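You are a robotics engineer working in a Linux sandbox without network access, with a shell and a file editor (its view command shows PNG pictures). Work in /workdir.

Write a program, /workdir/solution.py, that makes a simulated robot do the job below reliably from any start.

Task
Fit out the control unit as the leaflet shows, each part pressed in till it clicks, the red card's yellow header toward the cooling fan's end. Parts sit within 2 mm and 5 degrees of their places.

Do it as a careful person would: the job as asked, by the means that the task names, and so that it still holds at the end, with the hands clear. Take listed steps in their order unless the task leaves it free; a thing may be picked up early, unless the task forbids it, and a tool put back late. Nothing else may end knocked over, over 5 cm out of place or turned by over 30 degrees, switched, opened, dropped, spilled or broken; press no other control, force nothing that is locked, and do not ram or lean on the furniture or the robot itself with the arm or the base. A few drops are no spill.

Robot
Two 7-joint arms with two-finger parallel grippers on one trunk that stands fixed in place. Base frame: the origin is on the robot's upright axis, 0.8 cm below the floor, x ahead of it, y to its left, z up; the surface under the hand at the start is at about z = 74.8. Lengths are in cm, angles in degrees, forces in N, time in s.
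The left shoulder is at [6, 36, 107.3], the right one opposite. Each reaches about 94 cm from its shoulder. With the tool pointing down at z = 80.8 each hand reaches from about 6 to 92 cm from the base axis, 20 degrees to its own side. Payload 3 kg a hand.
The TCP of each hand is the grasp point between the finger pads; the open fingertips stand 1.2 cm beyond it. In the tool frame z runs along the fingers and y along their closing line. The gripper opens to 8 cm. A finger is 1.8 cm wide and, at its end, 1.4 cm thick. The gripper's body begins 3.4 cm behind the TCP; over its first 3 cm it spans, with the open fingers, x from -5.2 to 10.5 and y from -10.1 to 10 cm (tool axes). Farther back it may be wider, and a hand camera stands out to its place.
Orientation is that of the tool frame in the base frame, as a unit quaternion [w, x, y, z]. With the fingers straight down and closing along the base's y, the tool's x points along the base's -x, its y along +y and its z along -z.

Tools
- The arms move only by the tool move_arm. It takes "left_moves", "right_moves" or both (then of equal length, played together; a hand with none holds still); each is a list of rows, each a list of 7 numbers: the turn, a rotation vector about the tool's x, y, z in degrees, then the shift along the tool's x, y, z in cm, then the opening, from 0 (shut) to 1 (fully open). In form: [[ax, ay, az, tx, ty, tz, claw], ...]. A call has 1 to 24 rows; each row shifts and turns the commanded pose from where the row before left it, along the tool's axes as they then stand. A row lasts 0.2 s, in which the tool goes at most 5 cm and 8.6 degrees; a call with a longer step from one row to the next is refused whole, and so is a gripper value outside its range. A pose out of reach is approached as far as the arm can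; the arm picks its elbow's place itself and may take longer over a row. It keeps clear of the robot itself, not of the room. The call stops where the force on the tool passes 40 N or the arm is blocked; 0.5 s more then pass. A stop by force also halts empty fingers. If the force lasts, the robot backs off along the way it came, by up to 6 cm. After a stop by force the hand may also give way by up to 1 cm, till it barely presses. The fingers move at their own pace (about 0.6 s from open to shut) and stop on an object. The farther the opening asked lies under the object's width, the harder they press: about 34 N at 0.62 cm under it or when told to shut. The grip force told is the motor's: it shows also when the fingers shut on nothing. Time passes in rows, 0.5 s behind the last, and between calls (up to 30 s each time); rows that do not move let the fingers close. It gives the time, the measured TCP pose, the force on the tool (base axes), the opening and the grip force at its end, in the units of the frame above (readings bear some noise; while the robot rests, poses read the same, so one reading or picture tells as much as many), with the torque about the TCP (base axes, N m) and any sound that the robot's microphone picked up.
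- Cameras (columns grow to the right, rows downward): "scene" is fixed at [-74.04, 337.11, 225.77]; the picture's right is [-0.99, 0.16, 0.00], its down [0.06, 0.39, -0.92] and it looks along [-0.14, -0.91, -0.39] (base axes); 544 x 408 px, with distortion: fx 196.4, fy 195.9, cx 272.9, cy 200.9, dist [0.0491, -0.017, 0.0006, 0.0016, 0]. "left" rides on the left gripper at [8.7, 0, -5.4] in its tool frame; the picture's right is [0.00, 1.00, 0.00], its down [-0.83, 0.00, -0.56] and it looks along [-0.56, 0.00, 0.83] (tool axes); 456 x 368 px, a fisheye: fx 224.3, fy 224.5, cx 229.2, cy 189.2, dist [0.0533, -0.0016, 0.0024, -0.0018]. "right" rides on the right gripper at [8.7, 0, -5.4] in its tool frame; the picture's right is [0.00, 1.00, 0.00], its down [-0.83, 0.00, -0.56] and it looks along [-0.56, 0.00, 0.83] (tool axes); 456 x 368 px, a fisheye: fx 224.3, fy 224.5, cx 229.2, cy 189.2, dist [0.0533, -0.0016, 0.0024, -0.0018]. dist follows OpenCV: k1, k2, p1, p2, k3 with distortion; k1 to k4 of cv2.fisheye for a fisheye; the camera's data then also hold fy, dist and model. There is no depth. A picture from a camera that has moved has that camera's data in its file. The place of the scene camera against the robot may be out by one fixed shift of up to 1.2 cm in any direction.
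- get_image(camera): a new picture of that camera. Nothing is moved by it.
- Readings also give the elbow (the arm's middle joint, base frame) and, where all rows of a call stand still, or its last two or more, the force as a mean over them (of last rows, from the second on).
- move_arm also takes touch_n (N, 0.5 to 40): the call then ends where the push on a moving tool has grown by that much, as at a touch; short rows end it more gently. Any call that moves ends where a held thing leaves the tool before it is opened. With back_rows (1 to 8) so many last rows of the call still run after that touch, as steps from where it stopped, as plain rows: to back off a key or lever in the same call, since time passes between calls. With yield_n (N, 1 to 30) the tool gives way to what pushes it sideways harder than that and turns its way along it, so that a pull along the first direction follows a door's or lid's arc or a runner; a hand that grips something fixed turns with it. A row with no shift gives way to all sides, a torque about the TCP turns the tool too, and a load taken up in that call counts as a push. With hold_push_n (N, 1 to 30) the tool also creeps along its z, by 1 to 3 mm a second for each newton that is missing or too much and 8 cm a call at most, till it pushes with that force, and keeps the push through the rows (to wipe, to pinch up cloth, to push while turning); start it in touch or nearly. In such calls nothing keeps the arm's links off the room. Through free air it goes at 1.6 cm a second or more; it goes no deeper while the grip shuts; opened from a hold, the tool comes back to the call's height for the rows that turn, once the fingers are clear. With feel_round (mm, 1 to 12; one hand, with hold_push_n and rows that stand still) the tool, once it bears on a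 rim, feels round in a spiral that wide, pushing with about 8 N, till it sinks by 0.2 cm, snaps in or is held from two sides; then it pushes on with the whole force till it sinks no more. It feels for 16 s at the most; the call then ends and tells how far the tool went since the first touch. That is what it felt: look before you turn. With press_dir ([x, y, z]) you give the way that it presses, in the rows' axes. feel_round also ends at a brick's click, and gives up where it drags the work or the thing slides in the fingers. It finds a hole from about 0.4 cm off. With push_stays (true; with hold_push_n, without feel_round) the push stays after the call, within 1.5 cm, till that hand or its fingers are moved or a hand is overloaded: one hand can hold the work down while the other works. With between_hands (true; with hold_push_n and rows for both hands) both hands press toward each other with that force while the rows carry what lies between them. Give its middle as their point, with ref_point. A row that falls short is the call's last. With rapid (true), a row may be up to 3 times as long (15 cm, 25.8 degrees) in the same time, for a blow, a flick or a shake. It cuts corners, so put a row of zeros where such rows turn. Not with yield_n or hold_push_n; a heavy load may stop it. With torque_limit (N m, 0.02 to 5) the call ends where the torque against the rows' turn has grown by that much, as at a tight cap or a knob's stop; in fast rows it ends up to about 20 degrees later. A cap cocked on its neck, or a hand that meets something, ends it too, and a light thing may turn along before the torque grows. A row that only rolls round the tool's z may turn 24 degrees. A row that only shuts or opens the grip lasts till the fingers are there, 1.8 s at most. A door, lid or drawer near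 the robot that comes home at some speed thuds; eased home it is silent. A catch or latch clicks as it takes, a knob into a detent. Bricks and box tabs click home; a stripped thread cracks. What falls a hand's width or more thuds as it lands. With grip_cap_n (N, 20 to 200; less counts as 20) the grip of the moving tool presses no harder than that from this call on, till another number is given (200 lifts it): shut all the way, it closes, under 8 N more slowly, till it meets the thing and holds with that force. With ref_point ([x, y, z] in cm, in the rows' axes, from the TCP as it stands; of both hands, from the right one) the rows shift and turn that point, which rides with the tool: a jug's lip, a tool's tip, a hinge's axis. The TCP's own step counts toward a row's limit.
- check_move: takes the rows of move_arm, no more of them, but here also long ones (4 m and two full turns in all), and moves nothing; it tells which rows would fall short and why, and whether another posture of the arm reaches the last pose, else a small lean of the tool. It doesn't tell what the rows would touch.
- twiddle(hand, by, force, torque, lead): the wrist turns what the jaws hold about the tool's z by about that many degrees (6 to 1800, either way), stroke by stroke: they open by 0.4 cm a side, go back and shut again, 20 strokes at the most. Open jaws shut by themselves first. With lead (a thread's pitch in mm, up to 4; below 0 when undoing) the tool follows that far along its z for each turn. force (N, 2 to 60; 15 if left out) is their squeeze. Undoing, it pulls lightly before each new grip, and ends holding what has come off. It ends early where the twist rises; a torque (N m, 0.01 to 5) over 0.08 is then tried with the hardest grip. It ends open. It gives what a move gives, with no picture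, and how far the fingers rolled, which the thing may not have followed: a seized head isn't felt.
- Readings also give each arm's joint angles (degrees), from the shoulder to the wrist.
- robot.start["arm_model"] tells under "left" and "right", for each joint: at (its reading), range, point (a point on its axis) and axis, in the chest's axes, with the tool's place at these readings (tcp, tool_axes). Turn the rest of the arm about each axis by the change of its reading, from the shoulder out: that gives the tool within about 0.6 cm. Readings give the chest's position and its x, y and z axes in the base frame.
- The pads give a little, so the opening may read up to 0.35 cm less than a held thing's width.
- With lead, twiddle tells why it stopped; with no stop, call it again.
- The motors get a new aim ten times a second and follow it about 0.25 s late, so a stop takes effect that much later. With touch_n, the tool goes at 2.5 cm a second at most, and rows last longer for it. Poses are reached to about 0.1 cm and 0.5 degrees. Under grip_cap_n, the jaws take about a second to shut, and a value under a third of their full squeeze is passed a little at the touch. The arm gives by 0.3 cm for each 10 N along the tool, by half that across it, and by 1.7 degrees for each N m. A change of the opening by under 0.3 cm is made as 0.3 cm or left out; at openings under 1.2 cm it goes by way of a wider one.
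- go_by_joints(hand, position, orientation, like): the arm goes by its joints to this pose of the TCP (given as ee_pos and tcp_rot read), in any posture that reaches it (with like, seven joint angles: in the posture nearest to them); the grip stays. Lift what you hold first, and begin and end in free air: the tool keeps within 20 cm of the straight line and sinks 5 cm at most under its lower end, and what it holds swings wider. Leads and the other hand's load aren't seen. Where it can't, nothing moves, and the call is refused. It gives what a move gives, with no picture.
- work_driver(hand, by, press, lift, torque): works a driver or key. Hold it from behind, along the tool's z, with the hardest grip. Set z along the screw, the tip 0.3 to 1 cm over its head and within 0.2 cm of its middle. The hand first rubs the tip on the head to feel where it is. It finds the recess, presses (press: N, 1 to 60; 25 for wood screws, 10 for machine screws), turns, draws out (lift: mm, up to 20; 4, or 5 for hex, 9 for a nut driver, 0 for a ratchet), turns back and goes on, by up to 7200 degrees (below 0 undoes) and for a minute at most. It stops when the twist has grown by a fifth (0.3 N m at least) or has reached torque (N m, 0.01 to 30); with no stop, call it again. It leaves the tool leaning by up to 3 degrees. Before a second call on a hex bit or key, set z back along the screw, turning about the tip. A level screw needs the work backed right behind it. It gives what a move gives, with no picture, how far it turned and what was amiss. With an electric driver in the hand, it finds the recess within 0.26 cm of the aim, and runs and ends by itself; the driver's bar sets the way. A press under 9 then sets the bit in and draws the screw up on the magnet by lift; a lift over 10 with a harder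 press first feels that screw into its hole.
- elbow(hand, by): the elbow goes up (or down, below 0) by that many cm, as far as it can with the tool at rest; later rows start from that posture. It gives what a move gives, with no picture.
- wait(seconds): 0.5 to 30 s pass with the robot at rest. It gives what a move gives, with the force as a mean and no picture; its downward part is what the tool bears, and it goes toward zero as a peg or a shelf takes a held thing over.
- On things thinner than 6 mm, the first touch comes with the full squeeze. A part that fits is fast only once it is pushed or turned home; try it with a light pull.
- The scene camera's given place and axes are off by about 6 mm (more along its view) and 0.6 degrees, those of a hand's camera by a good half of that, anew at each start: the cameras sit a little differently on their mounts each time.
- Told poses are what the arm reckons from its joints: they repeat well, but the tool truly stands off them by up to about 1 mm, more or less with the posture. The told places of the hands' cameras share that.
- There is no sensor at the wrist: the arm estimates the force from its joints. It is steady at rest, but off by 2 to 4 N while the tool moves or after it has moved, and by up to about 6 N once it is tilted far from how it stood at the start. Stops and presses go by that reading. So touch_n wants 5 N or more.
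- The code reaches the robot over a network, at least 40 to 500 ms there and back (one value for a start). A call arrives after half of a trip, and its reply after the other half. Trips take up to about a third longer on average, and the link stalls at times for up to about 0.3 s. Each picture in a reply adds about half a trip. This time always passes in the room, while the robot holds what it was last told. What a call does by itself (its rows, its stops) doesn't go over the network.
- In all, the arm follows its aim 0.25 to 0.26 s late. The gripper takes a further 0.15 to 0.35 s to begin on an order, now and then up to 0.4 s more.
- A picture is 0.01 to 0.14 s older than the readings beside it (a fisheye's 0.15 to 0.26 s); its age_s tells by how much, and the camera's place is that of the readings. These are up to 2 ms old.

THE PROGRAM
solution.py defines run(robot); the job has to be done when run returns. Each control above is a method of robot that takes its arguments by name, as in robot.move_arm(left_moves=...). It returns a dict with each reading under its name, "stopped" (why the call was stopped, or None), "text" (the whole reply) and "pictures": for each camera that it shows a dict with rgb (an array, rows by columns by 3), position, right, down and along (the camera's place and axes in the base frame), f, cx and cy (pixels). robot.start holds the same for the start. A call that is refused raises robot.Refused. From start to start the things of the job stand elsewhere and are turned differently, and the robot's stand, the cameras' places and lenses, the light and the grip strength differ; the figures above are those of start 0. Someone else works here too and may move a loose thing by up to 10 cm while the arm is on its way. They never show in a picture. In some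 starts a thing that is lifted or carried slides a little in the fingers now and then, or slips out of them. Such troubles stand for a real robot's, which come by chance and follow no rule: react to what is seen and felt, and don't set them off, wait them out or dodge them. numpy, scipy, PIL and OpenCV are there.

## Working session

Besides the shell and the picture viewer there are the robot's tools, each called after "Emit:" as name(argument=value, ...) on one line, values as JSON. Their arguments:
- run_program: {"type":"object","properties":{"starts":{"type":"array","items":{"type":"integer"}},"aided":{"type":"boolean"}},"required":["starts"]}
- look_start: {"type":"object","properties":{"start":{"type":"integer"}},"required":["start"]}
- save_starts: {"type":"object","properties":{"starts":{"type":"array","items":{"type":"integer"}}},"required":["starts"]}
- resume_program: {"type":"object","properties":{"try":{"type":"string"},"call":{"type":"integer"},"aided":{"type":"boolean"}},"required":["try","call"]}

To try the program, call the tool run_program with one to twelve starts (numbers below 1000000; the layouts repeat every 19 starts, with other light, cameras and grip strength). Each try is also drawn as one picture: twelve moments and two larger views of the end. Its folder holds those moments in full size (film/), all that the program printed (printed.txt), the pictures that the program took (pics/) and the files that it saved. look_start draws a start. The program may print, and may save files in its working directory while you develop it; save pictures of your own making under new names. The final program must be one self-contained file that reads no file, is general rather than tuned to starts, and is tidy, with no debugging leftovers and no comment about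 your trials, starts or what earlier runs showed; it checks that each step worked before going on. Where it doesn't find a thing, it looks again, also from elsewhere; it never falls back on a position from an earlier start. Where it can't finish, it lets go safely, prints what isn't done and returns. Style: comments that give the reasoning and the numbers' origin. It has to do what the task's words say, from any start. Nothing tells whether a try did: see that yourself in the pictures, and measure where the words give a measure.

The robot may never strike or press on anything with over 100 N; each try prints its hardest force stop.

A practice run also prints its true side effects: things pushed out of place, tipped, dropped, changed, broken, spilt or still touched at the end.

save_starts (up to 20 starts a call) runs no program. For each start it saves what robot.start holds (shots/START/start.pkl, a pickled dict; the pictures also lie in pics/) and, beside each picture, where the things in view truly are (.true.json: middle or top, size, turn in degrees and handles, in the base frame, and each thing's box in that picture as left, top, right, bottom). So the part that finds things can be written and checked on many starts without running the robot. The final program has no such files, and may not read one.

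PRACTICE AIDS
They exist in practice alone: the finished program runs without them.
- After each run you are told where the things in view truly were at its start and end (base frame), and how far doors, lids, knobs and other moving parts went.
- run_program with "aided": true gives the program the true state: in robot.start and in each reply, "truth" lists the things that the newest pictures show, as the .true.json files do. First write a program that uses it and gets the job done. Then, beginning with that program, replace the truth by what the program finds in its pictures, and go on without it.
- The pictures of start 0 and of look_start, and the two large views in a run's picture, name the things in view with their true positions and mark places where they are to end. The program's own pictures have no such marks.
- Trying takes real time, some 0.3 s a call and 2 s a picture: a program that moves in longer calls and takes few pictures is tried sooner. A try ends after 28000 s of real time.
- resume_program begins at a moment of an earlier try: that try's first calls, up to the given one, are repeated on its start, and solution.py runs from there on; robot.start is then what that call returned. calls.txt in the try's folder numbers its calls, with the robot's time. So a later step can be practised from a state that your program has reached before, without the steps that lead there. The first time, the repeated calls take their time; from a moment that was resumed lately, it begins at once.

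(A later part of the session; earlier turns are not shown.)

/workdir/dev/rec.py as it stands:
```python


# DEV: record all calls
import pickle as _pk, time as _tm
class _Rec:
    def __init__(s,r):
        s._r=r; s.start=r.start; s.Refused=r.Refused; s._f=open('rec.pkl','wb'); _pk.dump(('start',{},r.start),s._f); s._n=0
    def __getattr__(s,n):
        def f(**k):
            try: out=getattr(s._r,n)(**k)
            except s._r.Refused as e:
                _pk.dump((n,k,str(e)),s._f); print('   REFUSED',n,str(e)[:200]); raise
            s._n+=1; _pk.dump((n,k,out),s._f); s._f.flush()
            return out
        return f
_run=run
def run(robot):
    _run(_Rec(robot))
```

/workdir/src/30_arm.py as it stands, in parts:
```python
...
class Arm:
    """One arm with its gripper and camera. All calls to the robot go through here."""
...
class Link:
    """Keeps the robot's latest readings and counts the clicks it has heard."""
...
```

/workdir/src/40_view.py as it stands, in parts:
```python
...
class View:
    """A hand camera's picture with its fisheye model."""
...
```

Emit:
run_program(starts=[0,1,2,3,4,5,6,7,8,9,10,11], aided=true)

```text
start 0: the program ran to its end; ended at 12 s after 12 calls; force stops 0; side effects: none; picture: runs/009_start0/film.png
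truly, at the start (base frame, cm): control chassis middle [64.1, 9.9, 77.0], turned 80.0 degrees; plug-in relay middle [62.1, 43.4, 75.9], turned 145.0 degrees; plug-in relay middle [43.1, 30.1, 75.9], turned -9.0 degrees; plug-in relay middle [78.7, 33.2, 75.9], turned 25.0 degrees; cartridge fuse middle [58.2, 33.8, 75.4], turned -115.0 degrees; cartridge fuse middle [62.2, 56.1, 75.4], turned 70.0 degrees; cartridge fuse middle [45.7, 19.9, 75.4], turned 153.0 degrees; three-way terminal block middle [67.8, 33.1, 75.6], turned 45.0 degrees; five-way terminal block middle [46.3, 42.1, 75.6], turned -135.0 degrees; two-way terminal block middle [69.1, 39.6, 75.6], turned -149.0 degrees; four-way terminal block middle [73.9, 46.5, 75.6], turned -107.0 degrees; encoder module middle [69.0, -32.9, 75.6], turned 10.0 degrees; cooling fan middle [46.2, -20.8, 75.6], turned 120.0 degrees; board pillar middle [48.2, 48.2, 75.4], turned 45.0 degrees; board pillar middle [65.2, -16.9, 75.4], turned -136.0 degrees; board pillar middle [73.8, -12.8, 75.4], turned -83.0 degrees
truly, at the end (base frame, cm): control chassis middle [64.1, 9.9, 77.0], turned 80.0 degrees; plug-in relay middle [62.1, 43.4, 75.9], turned 145.0 degrees; plug-in relay middle [43.1, 30.1, 75.9], turned -9.0 degrees; plug-in relay middle [78.7, 33.2, 75.9], turned 25.0 degrees; cartridge fuse middle [58.2, 33.8, 75.4], turned -115.0 degrees; cartridge fuse middle [62.2, 56.1, 75.4], turned 70.0 degrees; cartridge fuse middle [45.7, 19.9, 75.4], turned 153.0 degrees; three-way terminal block middle [67.8, 33.1, 75.6], turned 45.0 degrees; five-way terminal block middle [46.3, 42.1, 75.6], turned -135.0 degrees; two-way terminal block middle [69.1, 39.6, 75.6], turned -149.0 degrees; four-way terminal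 block middle [73.9, 46.5, 75.6], turned -107.0 degrees; encoder module middle [69.0, -32.9, 75.6], turned 10.0 degrees; cooling fan middle [46.2, -20.8, 75.6], turned 120.0 degrees; board pillar middle [48.2, 48.2, 75.4], turned 45.0 degrees; board pillar middle [65.2, -16.9, 75.4], turned -136.0 degrees; board pillar middle [73.8, -12.8, 75.4], turned -83.0 degrees

start 1: the program ran to its end; ended at 11 s after 12 calls; force stops 0; side effects: none; picture: runs/009_start1/film.png
truly, at the start (base frame, cm): control chassis middle [74.8, -6.0, 75.6], turned -97.0 degrees; plug-in relay middle [80.0, 26.6, 74.5], turned 36.0 degrees; plug-in relay middle [49.4, -2.1, 74.5], turned 76.0 degrees; plug-in relay middle [85.7, 14.1, 74.5], turned -137.0 degrees; cartridge fuse middle [64.9, 23.3, 74.0], turned 0.0 degrees; cartridge fuse middle [62.1, 15.3, 74.0], turned 153.0 degrees; cartridge fuse middle [60.6, 8.5, 74.0], turned -93.0 degrees; three-way terminal block middle [56.2, -2.7, 74.1], turned 148.0 degrees; five-way terminal block middle [55.9, -21.6, 74.1], turned 24.0 degrees; two-way terminal block middle [54.9, 2.3, 74.1], turned 54.0 degrees; four-way terminal block middle [57.9, -11.8, 74.1], turned 108.0 degrees; encoder module middle [43.3, -37.9, 74.1], turned -105.0 degrees; cooling fan middle [86.9, -30.1, 74.2], turned -53.0 degrees; board pillar middle [68.4, -27.6, 74.0], turned 58.0 degrees; board pillar middle [63.5, -49.0, 74.0], turned 32.0 degrees; board pillar middle [47.4, 3.8, 74.0], turned 55.0 degrees
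truly, at the end (base frame, cm): control chassis middle [74.8, -6.0, 75.6], turned -97.0 degrees; plug-in relay middle [80.0, 26.6, 74.5], turned 36.0 degrees; plug-in relay middle [49.4, -2.1, 74.5], turned 76.0 degrees; plug-in relay middle [85.7, 14.1, 74.5], turned -137.0 degrees; cartridge fuse middle [64.9, 23.3, 74.0], turned 0.0 degrees; cartridge fuse middle [62.1, 15.3, 74.0], turned 153.0 degrees; cartridge fuse middle [60.6, 8.5, 74.0], turned -93.0 degrees; three-way terminal block middle [56.2, -2.7, 74.1], turned 148.0 degrees; five-way terminal block middle [55.9, -21.6, 74.1], turned 24.0 degrees; two-way terminal block middle [54.9, 2.3, 74.1], turned 54.0 degrees; four-way terminal block middle [57.9, -11.8, 74.1], turned 108.0 degrees; encoder module middle [43.3, -37.9, 74.1], turned -105.0 degrees; cooling fan middle [86.9, -30.1, 74.2], turned -53.0 degrees; board pillar middle [68.4, -27.6, 74.0], turned 58.0 degrees; board pillar middle [63.5, -49.0, 74.0], turned 32.0 degrees; board pillar middle [47.4, 3.8, 74.0], turned 55.0 degrees

start 2: the program ran to its end; ended at 8 s after 12 calls; force stops 0; side effects: none; picture: runs/009_start2/film.png
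truly, at the start (base frame, cm): control chassis middle [51.4, 10.9, 75.9], turned 85.0 degrees; plug-in relay middle [62.0, 39.1, 74.9], turned -40.0 degrees; plug-in relay middle [45.1, 46.3, 74.9], turned 150.0 degrees; plug-in relay middle [49.7, 37.9, 74.9], turned -78.0 degrees; cartridge fuse middle [68.0, 21.8, 74.5], turned -86.0 degrees; cartridge fuse middle [61.4, 55.9, 74.5], turned 65.0 degrees; cartridge fuse middle [53.7, 32.0, 74.5], turned 119.0 degrees; three-way terminal block middle [50.8, 58.3, 74.6], turned 76.0 degrees; five-way terminal block middle [35.4, 1.5, 74.6], turned 173.0 degrees; two-way terminal block middle [64.7, 25.5, 74.6], turned 104.0 degrees; four-way terminal block middle [41.0, 39.6, 74.6], turned -18.0 degrees; encoder module middle [52.8, -27.3, 74.6], turned 157.0 degrees; cooling fan middle [37.2, -12.7, 74.7], turned -120.0 degrees; board pillar middle [59.8, 31.3, 74.5], turned -97.0 degrees; board pillar middle [34.5, 22.8, 74.5], turned -155.0 degrees; board pillar middle [36.1, 7.7, 74.5], turned 91.0 degrees
truly, at the end (base frame, cm): control chassis middle [51.4, 10.9, 75.9], turned 85.0 degrees; plug-in relay middle [62.0, 39.1, 74.9], turned -40.0 degrees; plug-in relay middle [45.1, 46.3, 74.9], turned 150.0 degrees; plug-in relay middle [49.7, 37.9, 74.9], turned -78.0 degrees; cartridge fuse middle [68.0, 21.8, 74.5], turned -86.0 degrees; cartridge fuse middle [61.4, 55.9, 74.5], turned 65.0 degrees; cartridge fuse middle [53.7, 32.0, 74.5], turned 119.0 degrees; three-way terminal block middle [50.8, 58.3, 74.6], turned 76.0 degrees; five-way terminal block middle [35.4, 1.5, 74.6], turned 173.0 degrees; two-way terminal block middle [64.7, 25.5, 74.6], turned 104.0 degrees; four-way terminal block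 middle [41.0, 39.6, 74.6], turned -18.0 degrees; encoder module middle [52.8, -27.3, 74.6], turned 157.0 degrees; cooling fan middle [37.2, -12.7, 74.7], turned -120.0 degrees; board pillar middle [59.8, 31.3, 74.5], turned -97.0 degrees; board pillar middle [34.5, 22.8, 74.5], turned -155.0 degrees; board pillar middle [36.1, 7.7, 74.5], turned 91.0 degrees

start 3: the program ran to its end; ended at 9 s after 12 calls; force stops 0; side effects: none; picture: runs/009_start3/film.png
truly, at the start (base frame, cm): control chassis middle [61.8, 11.8, 75.2], turned -88.0 degrees; plug-in relay middle [64.8, 42.8, 74.2], turned 145.0 degrees; plug-in relay middle [50.3, 43.7, 74.2], turned 62.0 degrees; plug-in relay middle [45.2, 29.4, 74.2], turned -127.0 degrees; cartridge fuse middle [68.9, 32.4, 73.7], turned -76.0 degrees; cartridge fuse middle [63.6, 52.7, 73.7], turned 91.0 degrees; cartridge fuse middle [57.9, 32.8, 73.7], turned -169.0 degrees; three-way terminal block middle [46.1, 35.4, 73.9], turned -27.0 degrees; five-way terminal block middle [74.3, 32.6, 73.9], turned 58.0 degrees; two-way terminal block middle [41.6, 6.6, 73.9], turned -69.0 degrees; four-way terminal block middle [71.2, 56.6, 73.9], turned -22.0 degrees; encoder module middle [74.5, -13.3, 73.9], turned -67.0 degrees; cooling fan middle [88.2, -17.1, 73.9], turned -130.0 degrees; board pillar middle [43.0, 11.1, 73.8], turned -28.0 degrees; board pillar middle [66.1, -10.4, 73.8], turned 175.0 degrees; board pillar middle [76.5, -1.9, 73.8], turned 128.0 degrees
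truly, at the end (base frame, cm): control chassis middle [61.8, 11.8, 75.2], turned -88.0 degrees; plug-in relay middle [64.8, 42.8, 74.2], turned 145.0 degrees; plug-in relay middle [50.3, 43.7, 74.2], turned 62.0 degrees; plug-in relay middle [45.2, 29.4, 74.2], turned -127.0 degrees; cartridge fuse middle [68.9, 32.4, 73.7], turned -76.0 degrees; cartridge fuse middle [63.6, 52.7, 73.7], turned 91.0 degrees; cartridge fuse middle [57.9, 32.8, 73.7], turned -169.0 degrees; three-way terminal block middle [46.1, 35.4, 73.9], turned -27.0 degrees; five-way terminal block middle [74.3, 32.6, 73.9], turned 58.0 degrees; two-way terminal block middle [41.6, 6.6, 73.9], turned -69.0 degrees; four-way terminal block middle [71.2, 56.6, 73.9], turned -22.0 degrees; encoder module middle [74.5, -13.3, 73.9], turned -67.0 degrees; cooling fan middle [88.2, -17.1, 73.9], turned -130.0 degrees; board pillar middle [43.0, 11.1, 73.8], turned -28.0 degrees; board pillar middle [66.1, -10.4, 73.8], turned 175.0 degrees; board pillar middle [76.5, -1.9, 73.8], turned 128.0 degrees

start 4: the program ran to its end; ended at 13 s after 12 calls; force stops 0; side effects: none; picture: runs/009_start4/film.png
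truly, at the start (base frame, cm): control chassis middle [71.2, 11.9, 76.9], turned -78.0 degrees; plug-in relay middle [61.8, 43.3, 75.8], turned -113.0 degrees; plug-in relay middle [65.5, 30.7, 75.8], turned 180.0 degrees; plug-in relay middle [53.4, 37.3, 75.8], turned 147.0 degrees; cartridge fuse middle [44.6, 23.6, 75.3], turned 148.0 degrees; cartridge fuse middle [62.7, 51.8, 75.3], turned -64.0 degrees; cartridge fuse middle [53.8, 58.1, 75.3], turned -130.0 degrees; three-way terminal block middle [75.0, 39.5, 75.5], turned 155.0 degrees; five-way terminal block middle [50.0, 30.2, 75.5], turned 44.0 degrees; two-way terminal block middle [58.5, 31.4, 75.5], turned -56.0 degrees; four-way terminal block middle [46.8, 42.9, 75.5], turned 160.0 degrees; encoder module middle [91.0, -14.7, 75.5], turned 16.0 degrees; cooling fan middle [51.4, -10.6, 75.5], turned 158.0 degrees; board pillar middle [52.9, 11.6, 75.3], turned -43.0 degrees; board pillar middle [57.0, -26.9, 75.3], turned 93.0 degrees; board pillar middle [67.9, -22.5, 75.3], turned -141.0 degrees
truly, at the end (base frame, cm): control chassis middle [71.2, 11.9, 76.9], turned -78.0 degrees; plug-in relay middle [61.8, 43.3, 75.8], turned -113.0 degrees; plug-in relay middle [65.5, 30.7, 75.8], turned 180.0 degrees; plug-in relay middle [53.4, 37.3, 75.8], turned 147.0 degrees; cartridge fuse middle [44.6, 23.6, 75.3], turned 148.0 degrees; cartridge fuse middle [62.7, 51.8, 75.3], turned -64.0 degrees; cartridge fuse middle [53.8, 58.1, 75.3], turned -130.0 degrees; three-way terminal block middle [75.0, 39.5, 75.5], turned 155.0 degrees; five-way terminal block middle [50.0, 30.2, 75.5], turned 44.0 degrees; two-way terminal block middle [58.5, 31.4, 75.5], turned -56.0 degrees; four-way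 terminal block middle [46.8, 42.9, 75.5], turned 160.0 degrees; encoder module middle [91.0, -14.7, 75.5], turned 16.0 degrees; cooling fan middle [51.4, -10.6, 75.5], turned 158.0 degrees; board pillar middle [52.9, 11.6, 75.3], turned -43.0 degrees; board pillar middle [57.0, -26.9, 75.3], turned 93.0 degrees; board pillar middle [67.9, -22.5, 75.3], turned -141.0 degrees

start 5: the program ran to its end; ended at 10 s after 12 calls; force stops 0; side effects: none; picture: runs/009_start5/film.png
truly, at the start (base frame, cm): control chassis middle [60.7, 3.1, 76.6], turned -104.0 degrees; plug-in relay middle [48.3, 11.5, 75.6], turned -74.0 degrees; plug-in relay middle [57.9, 42.4, 75.6], turned 162.0 degrees; plug-in relay middle [71.0, 35.2, 75.6], turned -119.0 degrees; cartridge fuse middle [75.1, 22.2, 75.2], turned 50.0 degrees; cartridge fuse middle [81.0, 34.9, 75.2], turned 19.0 degrees; cartridge fuse middle [56.2, 27.4, 75.2], turned 53.0 degrees; three-way terminal block middle [63.2, 28.3, 75.3], turned -127.0 degrees; five-way terminal block middle [77.4, 10.5, 75.3], turned -121.0 degrees; two-way terminal block middle [81.1, 26.1, 75.3], turned 170.0 degrees; four-way terminal block middle [42.7, 3.1, 75.3], turned -164.0 degrees; encoder module middle [70.7, -38.4, 75.3], turned -130.0 degrees; cooling fan middle [43.1, -26.1, 75.4], turned 179.0 degrees; board pillar middle [72.9, -11.3, 75.2], turned -162.0 degrees; board pillar middle [51.4, 29.2, 75.2], turned 15.0 degrees; board pillar middle [67.6, -17.5, 75.2], turned -144.0 degrees
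truly, at the end (base frame, cm): control chassis middle [60.7, 3.1, 76.6], turned -104.0 degrees; plug-in relay middle [48.3, 11.5, 75.6], turned -74.0 degrees; plug-in relay middle [57.9, 42.4, 75.6], turned 162.0 degrees; plug-in relay middle [71.0, 35.2, 75.6], turned -119.0 degrees; cartridge fuse middle [75.1, 22.2, 75.2], turned 50.0 degrees; cartridge fuse middle [81.0, 34.9, 75.2], turned 19.0 degrees; cartridge fuse middle [56.2, 27.4, 75.2], turned 53.0 degrees; three-way terminal block middle [63.2, 28.3, 75.3], turned -127.0 degrees; five-way terminal block middle [77.4, 10.5, 75.3], turned -121.0 degrees; two-way terminal block middle [81.1, 26.1, 75.3], turned 170.0 degrees; four-way terminal block middle [42.7, 3.1, 75.3], turned -164.0 degrees; encoder module middle [70.7, -38.4, 75.3], turned -130.0 degrees; cooling fan middle [43.1, -26.1, 75.4], turned 179.0 degrees; board pillar middle [72.9, -11.3, 75.2], turned -162.0 degrees; board pillar middle [51.4, 29.2, 75.2], turned 15.0 degrees; board pillar middle [67.6, -17.5, 75.2], turned -144.0 degrees

start 6: the program ran to its end; ended at 11 s after 12 calls; force stops 0; side effects: none; picture: runs/009_start6/film.png
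truly, at the start (base frame, cm): control chassis middle [58.3, 1.8, 75.7], turned -99.0 degrees; plug-in relay middle [62.6, 39.7, 74.7], turned 114.0 degrees; plug-in relay middle [65.8, 24.8, 74.7], turned -99.0 degrees; plug-in relay middle [72.3, 20.1, 74.7], turned -97.0 degrees; cartridge fuse middle [78.6, 34.8, 74.2], turned -166.0 degrees; cartridge fuse middle [59.1, 28.4, 74.2], turned 81.0 degrees; cartridge fuse middle [40.3, 16.3, 74.2], turned 21.0 degrees; three-way terminal block middle [66.5, 32.0, 74.4], turned 14.0 degrees; five-way terminal block middle [42.2, -15.2, 74.4], turned -82.0 degrees; two-way terminal block middle [45.5, 38.1, 74.4], turned 139.0 degrees; four-way terminal block middle [50.1, 25.5, 74.4], turned 127.0 degrees; encoder module middle [60.3, -18.5, 74.4], turned -138.0 degrees; cooling fan middle [55.7, -32.0, 74.4], turned -165.0 degrees; board pillar middle [48.9, -17.2, 74.2], turned 61.0 degrees; board pillar middle [36.9, -26.8, 74.2], turned 78.0 degrees; board pillar middle [45.4, 16.0, 74.2], turned -123.0 degrees
truly, at the end (base frame, cm): control chassis middle [58.3, 1.8, 75.7], turned -99.0 degrees; plug-in relay middle [62.6, 39.7, 74.7], turned 114.0 degrees; plug-in relay middle [65.8, 24.8, 74.7], turned -99.0 degrees; plug-in relay middle [72.3, 20.1, 74.7], turned -97.0 degrees; cartridge fuse middle [78.6, 34.8, 74.2], turned -166.0 degrees; cartridge fuse middle [59.1, 28.4, 74.2], turned 81.0 degrees; cartridge fuse middle [40.3, 16.3, 74.2], turned 21.0 degrees; three-way terminal block middle [66.5, 32.0, 74.4], turned 14.0 degrees; five-way terminal block middle [42.2, -15.2, 74.4], turned -82.0 degrees; two-way terminal block middle [45.5, 38.1, 74.4], turned 139.0 degrees; four-way terminal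 block middle [50.1, 25.5, 74.4], turned 127.0 degrees; encoder module middle [60.3, -18.5, 74.4], turned -138.0 degrees; cooling fan middle [55.7, -32.0, 74.4], turned -165.0 degrees; board pillar middle [48.9, -17.2, 74.2], turned 61.0 degrees; board pillar middle [36.9, -26.8, 74.2], turned 78.0 degrees; board pillar middle [45.4, 16.0, 74.2], turned -123.0 degrees

start 7: the program ran to its end; ended at 13 s after 12 calls; force stops 0; side effects: none; picture: runs/009_start7/film.png
truly, at the start (base frame, cm): control chassis middle [56.1, -1.8, 75.2], turned -96.0 degrees; plug-in relay middle [53.8, 26.1, 74.2], turned -174.0 degrees; plug-in relay middle [50.8, 42.0, 74.2], turned -39.0 degrees; plug-in relay middle [55.6, 32.5, 74.2], turned 29.0 degrees; cartridge fuse middle [73.6, 20.2, 73.7], turned -118.0 degrees; cartridge fuse middle [72.1, 43.8, 73.7], turned 5.0 degrees; cartridge fuse middle [41.5, 27.0, 73.7], turned 75.0 degrees; three-way terminal block middle [62.8, 38.6, 73.9], turned -153.0 degrees; five-way terminal block middle [39.7, -11.2, 73.9], turned 35.0 degrees; two-way terminal block middle [65.0, 21.0, 73.9], turned 15.0 degrees; four-way terminal block middle [32.7, -9.0, 73.9], turned -96.0 degrees; encoder module middle [64.5, -31.7, 73.9], turned 63.0 degrees; cooling fan middle [71.6, -24.8, 73.9], turned -102.0 degrees; board pillar middle [45.7, 15.7, 73.8], turned 95.0 degrees; board pillar middle [47.9, 20.5, 73.8], turned 170.0 degrees; board pillar middle [53.6, -38.3, 73.8], turned 148.0 degrees
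truly, at the end (base frame, cm): control chassis middle [56.1, -1.8, 75.2], turned -96.0 degrees; plug-in relay middle [53.8, 26.1, 74.2], turned -174.0 degrees; plug-in relay middle [50.8, 42.0, 74.2], turned -39.0 degrees; plug-in relay middle [55.6, 32.5, 74.2], turned 29.0 degrees; cartridge fuse middle [73.6, 20.2, 73.7], turned -118.0 degrees; cartridge fuse middle [72.1, 43.8, 73.7], turned 5.0 degrees; cartridge fuse middle [41.5, 27.0, 73.7], turned 75.0 degrees; three-way terminal block middle [62.8, 38.6, 73.9], turned -153.0 degrees; five-way terminal block middle [39.7, -11.2, 73.9], turned 35.0 degrees; two-way terminal block middle [65.0, 21.0, 73.9], turned 15.0 degrees; four-way terminal block middle [32.7, -9.0, 73.9], turned -96.0 degrees; encoder module middle [64.5, -31.7, 73.9], turned 63.0 degrees; cooling fan middle [71.6, -24.8, 73.9], turned -102.0 degrees; board pillar middle [45.7, 15.7, 73.8], turned 95.0 degrees; board pillar middle [47.9, 20.5, 73.8], turned 170.0 degrees; board pillar middle [53.6, -38.3, 73.8], turned 148.0 degrees

start 8: the program ran to its end; ended at 10 s after 12 calls; force stops 0; side effects: none; picture: runs/009_start8/film.png
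truly, at the start (base frame, cm): control chassis middle [53.7, 18.0, 76.3], turned -80.0 degrees; plug-in relay middle [45.9, 41.2, 75.4], turned -150.0 degrees; plug-in relay middle [42.4, 47.9, 75.4], turned -44.0 degrees; plug-in relay middle [37.2, 37.3, 75.4], turned -68.0 degrees; cartridge fuse middle [71.3, 48.5, 74.9], turned -32.0 degrees; cartridge fuse middle [53.2, 52.2, 74.9], turned 31.0 degrees; cartridge fuse middle [65.9, 58.1, 74.9], turned -4.0 degrees; three-way terminal block middle [38.9, 15.6, 75.1], turned -47.0 degrees; five-way terminal block middle [33.0, 30.0, 75.1], turned 75.0 degrees; two-way terminal block middle [55.1, 37.9, 75.1], turned 72.0 degrees; four-way terminal block middle [43.9, 55.1, 75.1], turned 57.0 degrees; encoder module middle [62.0, -22.0, 75.1], turned 81.0 degrees; cooling fan middle [69.3, 11.7, 75.1], turned 131.0 degrees; board pillar middle [42.1, -1.9, 74.9], turned 60.0 degrees; board pillar middle [35.4, 1.4, 74.9], turned 2.0 degrees; board pillar middle [46.4, -12.5, 74.9], turned -123.0 degrees
truly, at the end (base frame, cm): control chassis middle [53.7, 18.0, 76.3], turned -80.0 degrees; plug-in relay middle [45.9, 41.2, 75.4], turned -150.0 degrees; plug-in relay middle [42.4, 47.9, 75.4], turned -44.0 degrees; plug-in relay middle [37.2, 37.3, 75.4], turned -68.0 degrees; cartridge fuse middle [71.3, 48.5, 74.9], turned -32.0 degrees; cartridge fuse middle [53.2, 52.2, 74.9], turned 31.0 degrees; cartridge fuse middle [65.9, 58.1, 74.9], turned -4.0 degrees; three-way terminal block middle [38.9, 15.6, 75.1], turned -47.0 degrees; five-way terminal block middle [33.0, 30.0, 75.1], turned 75.0 degrees; two-way terminal block middle [55.1, 37.9, 75.1], turned 72.0 degrees; four-way terminal block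 middle [43.9, 55.1, 75.1], turned 57.0 degrees; encoder module middle [62.0, -22.0, 75.1], turned 81.0 degrees; cooling fan middle [69.3, 11.7, 75.1], turned 131.0 degrees; board pillar middle [42.1, -1.9, 74.9], turned 60.0 degrees; board pillar middle [35.4, 1.4, 74.9], turned 2.0 degrees; board pillar middle [46.4, -12.5, 74.9], turned -123.0 degrees

start 9: the program ran to its end; ended at 13 s after 12 calls; force stops 0; side effects: none; picture: runs/009_start9/film.png
truly, at the start (base frame, cm): control chassis middle [59.7, -4.3, 76.9], turned 81.0 degrees; plug-in relay middle [82.1, 23.4, 76.0], turned 144.0 degrees; plug-in relay middle [73.1, 34.6, 76.0], turned 3.0 degrees; plug-in relay middle [74.9, 14.9, 76.0], turned 167.0 degrees; cartridge fuse middle [41.9, 17.7, 75.6], turned 137.0 degrees; cartridge fuse middle [39.4, 12.7, 75.6], turned -68.0 degrees; cartridge fuse middle [67.0, 18.6, 75.6], turned 32.0 degrees; three-way terminal block middle [47.4, -0.9, 75.7], turned -170.0 degrees; five-way terminal block middle [38.9, -5.6, 75.7], turned -164.0 degrees; two-way terminal block middle [58.4, 30.8, 75.7], turned 78.0 degrees; four-way terminal block middle [61.5, 20.4, 75.7], turned 101.0 degrees; encoder module middle [43.1, -21.8, 75.7], turned -2.0 degrees; cooling fan middle [33.1, -27.5, 75.7], turned -100.0 degrees; board pillar middle [37.4, -16.5, 75.6], turned -3.0 degrees; board pillar middle [48.9, -24.8, 75.6], turned 91.0 degrees; board pillar middle [69.3, -42.1, 75.6], turned -63.0 degrees
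truly, at the end (base frame, cm): control chassis middle [59.7, -4.3, 76.9], turned 81.0 degrees; plug-in relay middle [82.1, 23.4, 76.0], turned 144.0 degrees; plug-in relay middle [73.1, 34.6, 76.0], turned 3.0 degrees; plug-in relay middle [74.9, 14.9, 76.0], turned 167.0 degrees; cartridge fuse middle [41.9, 17.7, 75.6], turned 137.0 degrees; cartridge fuse middle [39.4, 12.7, 75.6], turned -68.0 degrees; cartridge fuse middle [67.0, 18.6, 75.6], turned 32.0 degrees; three-way terminal block middle [47.4, -0.9, 75.7], turned -170.0 degrees; five-way terminal block middle [38.9, -5.6, 75.7], turned -164.0 degrees; two-way terminal block middle [58.4, 30.8, 75.7], turned 78.0 degrees; four-way terminal block middle [61.5, 20.4, 75.7], turned 101.0 degrees; encoder module middle [43.1, -21.8, 75.7], turned -2.0 degrees; cooling fan middle [33.1, -27.5, 75.7], turned -100.0 degrees; board pillar middle [37.4, -16.5, 75.6], turned -3.0 degrees; board pillar middle [48.9, -24.8, 75.6], turned 91.0 degrees; board pillar middle [69.3, -42.1, 75.6], turned -63.0 degrees

start 10: the program ran to its end; ended at 16 s after 12 calls; force stops 0; side effects: none; picture: runs/009_start10/film.png
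truly, at the start (base frame, cm): control chassis middle [68.4, 14.2, 75.2], turned -89.0 degrees; plug-in relay middle [87.0, 31.8, 74.2], turned -14.0 degrees; plug-in relay middle [75.9, 33.0, 74.2], turned 88.0 degrees; plug-in relay middle [62.9, 60.4, 74.2], turned 11.0 degrees; cartridge fuse middle [82.7, 9.3, 73.8], turned -94.0 degrees; cartridge fuse middle [72.8, 40.9, 73.8], turned 58.0 degrees; cartridge fuse middle [52.2, 46.7, 73.8], turned -77.0 degrees; three-way terminal block middle [50.0, 17.8, 74.0], turned 5.0 degrees; five-way terminal block middle [48.0, -0.7, 74.0], turned -82.0 degrees; two-way terminal block middle [65.5, 37.3, 74.0], turned 39.0 degrees; four-way terminal block middle [54.9, 18.4, 74.0], turned -160.0 degrees; encoder module middle [89.9, -22.9, 74.0], turned 90.0 degrees; cooling fan middle [77.8, -12.9, 74.0], turned 76.0 degrees; board pillar middle [49.7, 30.0, 73.8], turned -37.0 degrees; board pillar middle [55.0, 12.9, 73.8], turned 116.0 degrees; board pillar middle [47.9, 10.5, 73.8], turned 98.0 degrees
truly, at the end (base frame, cm): control chassis middle [68.4, 14.2, 75.2], turned -89.0 degrees; plug-in relay middle [87.0, 31.8, 74.2], turned -14.0 degrees; plug-in relay middle [75.9, 33.0, 74.2], turned 88.0 degrees; plug-in relay middle [62.9, 60.4, 74.2], turned 11.0 degrees; cartridge fuse middle [82.7, 9.3, 73.8], turned -94.0 degrees; cartridge fuse middle [72.8, 40.9, 73.8], turned 58.0 degrees; cartridge fuse middle [52.2, 46.7, 73.8], turned -77.0 degrees; three-way terminal block middle [50.0, 17.8, 74.0], turned 5.0 degrees; five-way terminal block middle [48.0, -0.7, 74.0], turned -82.0 degrees; two-way terminal block middle [65.5, 37.3, 74.0], turned 39.0 degrees; four-way terminal block middle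 [54.9, 18.4, 74.0], turned -160.0 degrees; encoder module middle [89.9, -22.9, 74.0], turned 90.0 degrees; cooling fan middle [77.8, -12.9, 74.0], turned 76.0 degrees; board pillar middle [49.7, 30.0, 73.8], turned -37.0 degrees; board pillar middle [55.0, 12.9, 73.8], turned 116.0 degrees; board pillar middle [47.9, 10.5, 73.8], turned 98.0 degrees

start 11: the program ran to its end; ended at 13 s after 12 calls; force stops 0; side effects: none; picture: runs/009_start11/film.png
truly, at the start (base frame, cm): control chassis middle [59.5, -2.6, 75.8], turned -71.0 degrees; plug-in relay middle [62.4, 30.9, 74.7], turned 40.0 degrees; plug-in relay middle [60.2, 46.7, 74.7], turned 129.0 degrees; plug-in relay middle [63.1, 24.3, 74.7], turned 172.0 degrees; cartridge fuse middle [38.9, 1.8, 74.2], turned 136.0 degrees; cartridge fuse middle [40.8, 14.7, 74.2], turned 107.0 degrees; cartridge fuse middle [39.8, 35.8, 74.2], turned 98.0 degrees; three-way terminal block middle [68.7, 30.5, 74.4], turned 81.0 degrees; five-way terminal block middle [37.0, 8.0, 74.4], turned -103.0 degrees; two-way terminal block middle [43.1, 28.9, 74.4], turned 22.0 degrees; four-way terminal block middle [51.1, 27.3, 74.4], turned -29.0 degrees; encoder module middle [53.9, -35.3, 74.4], turned -14.0 degrees; cooling fan middle [38.2, -14.0, 74.5], turned 16.0 degrees; board pillar middle [46.0, 34.0, 74.3], turned -81.0 degrees; board pillar middle [34.7, -4.0, 74.3], turned -35.0 degrees; board pillar middle [41.7, 21.2, 74.3], turned 132.0 degrees
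truly, at the end (base frame, cm): control chassis middle [59.5, -2.6, 75.8], turned -71.0 degrees; plug-in relay middle [62.4, 30.9, 74.7], turned 40.0 degrees; plug-in relay middle [60.2, 46.7, 74.7], turned 129.0 degrees; plug-in relay middle [63.1, 24.3, 74.7], turned 172.0 degrees; cartridge fuse middle [38.9, 1.8, 74.2], turned 136.0 degrees; cartridge fuse middle [40.8, 14.7, 74.2], turned 107.0 degrees; cartridge fuse middle [39.8, 35.8, 74.2], turned 98.0 degrees; three-way terminal block middle [68.7, 30.5, 74.4], turned 81.0 degrees; five-way terminal block middle [37.0, 8.0, 74.4], turned -103.0 degrees; two-way terminal block middle [43.1, 28.9, 74.4], turned 22.0 degrees; four-way terminal block middle [51.1, 27.3, 74.4], turned -29.0 degrees; encoder module middle [53.9, -35.3, 74.4], turned -14.0 degrees; cooling fan middle [38.2, -14.0, 74.5], turned 16.0 degrees; board pillar middle [46.0, 34.0, 74.3], turned -81.0 degrees; board pillar middle [34.7, -4.0, 74.3], turned -35.0 degrees; board pillar middle [41.7, 21.2, 74.3], turned 132.0 degrees
```

```bash
cd /workdir
cat > dev/off.py <<'E'
"""offline helpers: load src modules, replay recorded pictures as Views"""
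import glob, pickle, sys, time, json, os
for _f in sorted(glob.glob('/workdir/src/*.py')): exec(compile(open(_f).read(),_f,'exec'))
np.set_printoptions(precision=2,suppress=True,linewidth=170)
def records(run):
    f=open(f'/workdir/runs/{run}/rec.pkl','rb')
    while True:
        try: yield pickle.load(f)
        except (EOFError,pickle.UnpicklingError): return
class FakeRobot:
    class Refused(Exception): pass
    def __init__(s,start): s.start=start
def load(run,limit=10**9):
    rs=records(run); start=next(rs)[2]; link=Link(FakeRobot(start)); arms={h:Arm(link,h) for h in('left','right')}; views=[]; truth={}
    for i,(n,k,r) in enumerate(rs):
        if isinstance(r,str): continue
        for t in r.get('truth',[]): truth[(t['name'],tuple(t['centre']))]=t
        if n=='get_image':
            v=View(r['pictures'][k['camera']],arms[k['camera']]); v.index=i+1; views.append(v)
            if len(views)>=limit: break
        elif n!='check_move': link.reply=r
    return link,arms,views,list(truth.values())
def sheet(ims,nc,path='/workdir/view/a.png',sc=1,flip=True):
    ims=[np.clip(i,0,255).astype(np.uint8) for i in ims]
    ims=[np.dstack([i]*3) if i.ndim==2 else i for i in ims]
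    ims=[cv2.resize(np.ascontiguousarray(i[::-1,::-1] if flip else i),None,fx=sc,fy=sc,interpolation=cv2.INTER_AREA if sc<1 else cv2.INTER_CUBIC) for i in ims]
    while len(ims)%nc: ims.append(ims[0]*0)
    cv2.imwrite(path,np.vstack([np.hstack(ims[i:i+nc]) for i in range(0,len(ims),nc)])[...,::-1])
E
cat > dev/t.py <<'E'
exec(open('/workdir/dev/off.py').read())
ims=[]
for s in (4,10): ims+=[v.rgb for v in load(f'009_start{s}')[2]]
sheet(ims,4,sc=.9)
E
python3 dev/t.py; ls -l --time-style=full-iso runs/009_start*/printed.txt | awk '{print $7,$9}' | sort | cut -c1-8 | tr '\n' ' '; cat runs/009_start*/printed.txt; df -h /workdir | tail -1
```

```text
04:23:16 04:23:18 04:23:18 04:23:18 04:23:38 04:23:39 04:23:39 04:23:39 04:23:58 04:23:59 04:24:00 04:24:00 /dev/vda        252G  1.7G   80G   3% /
```

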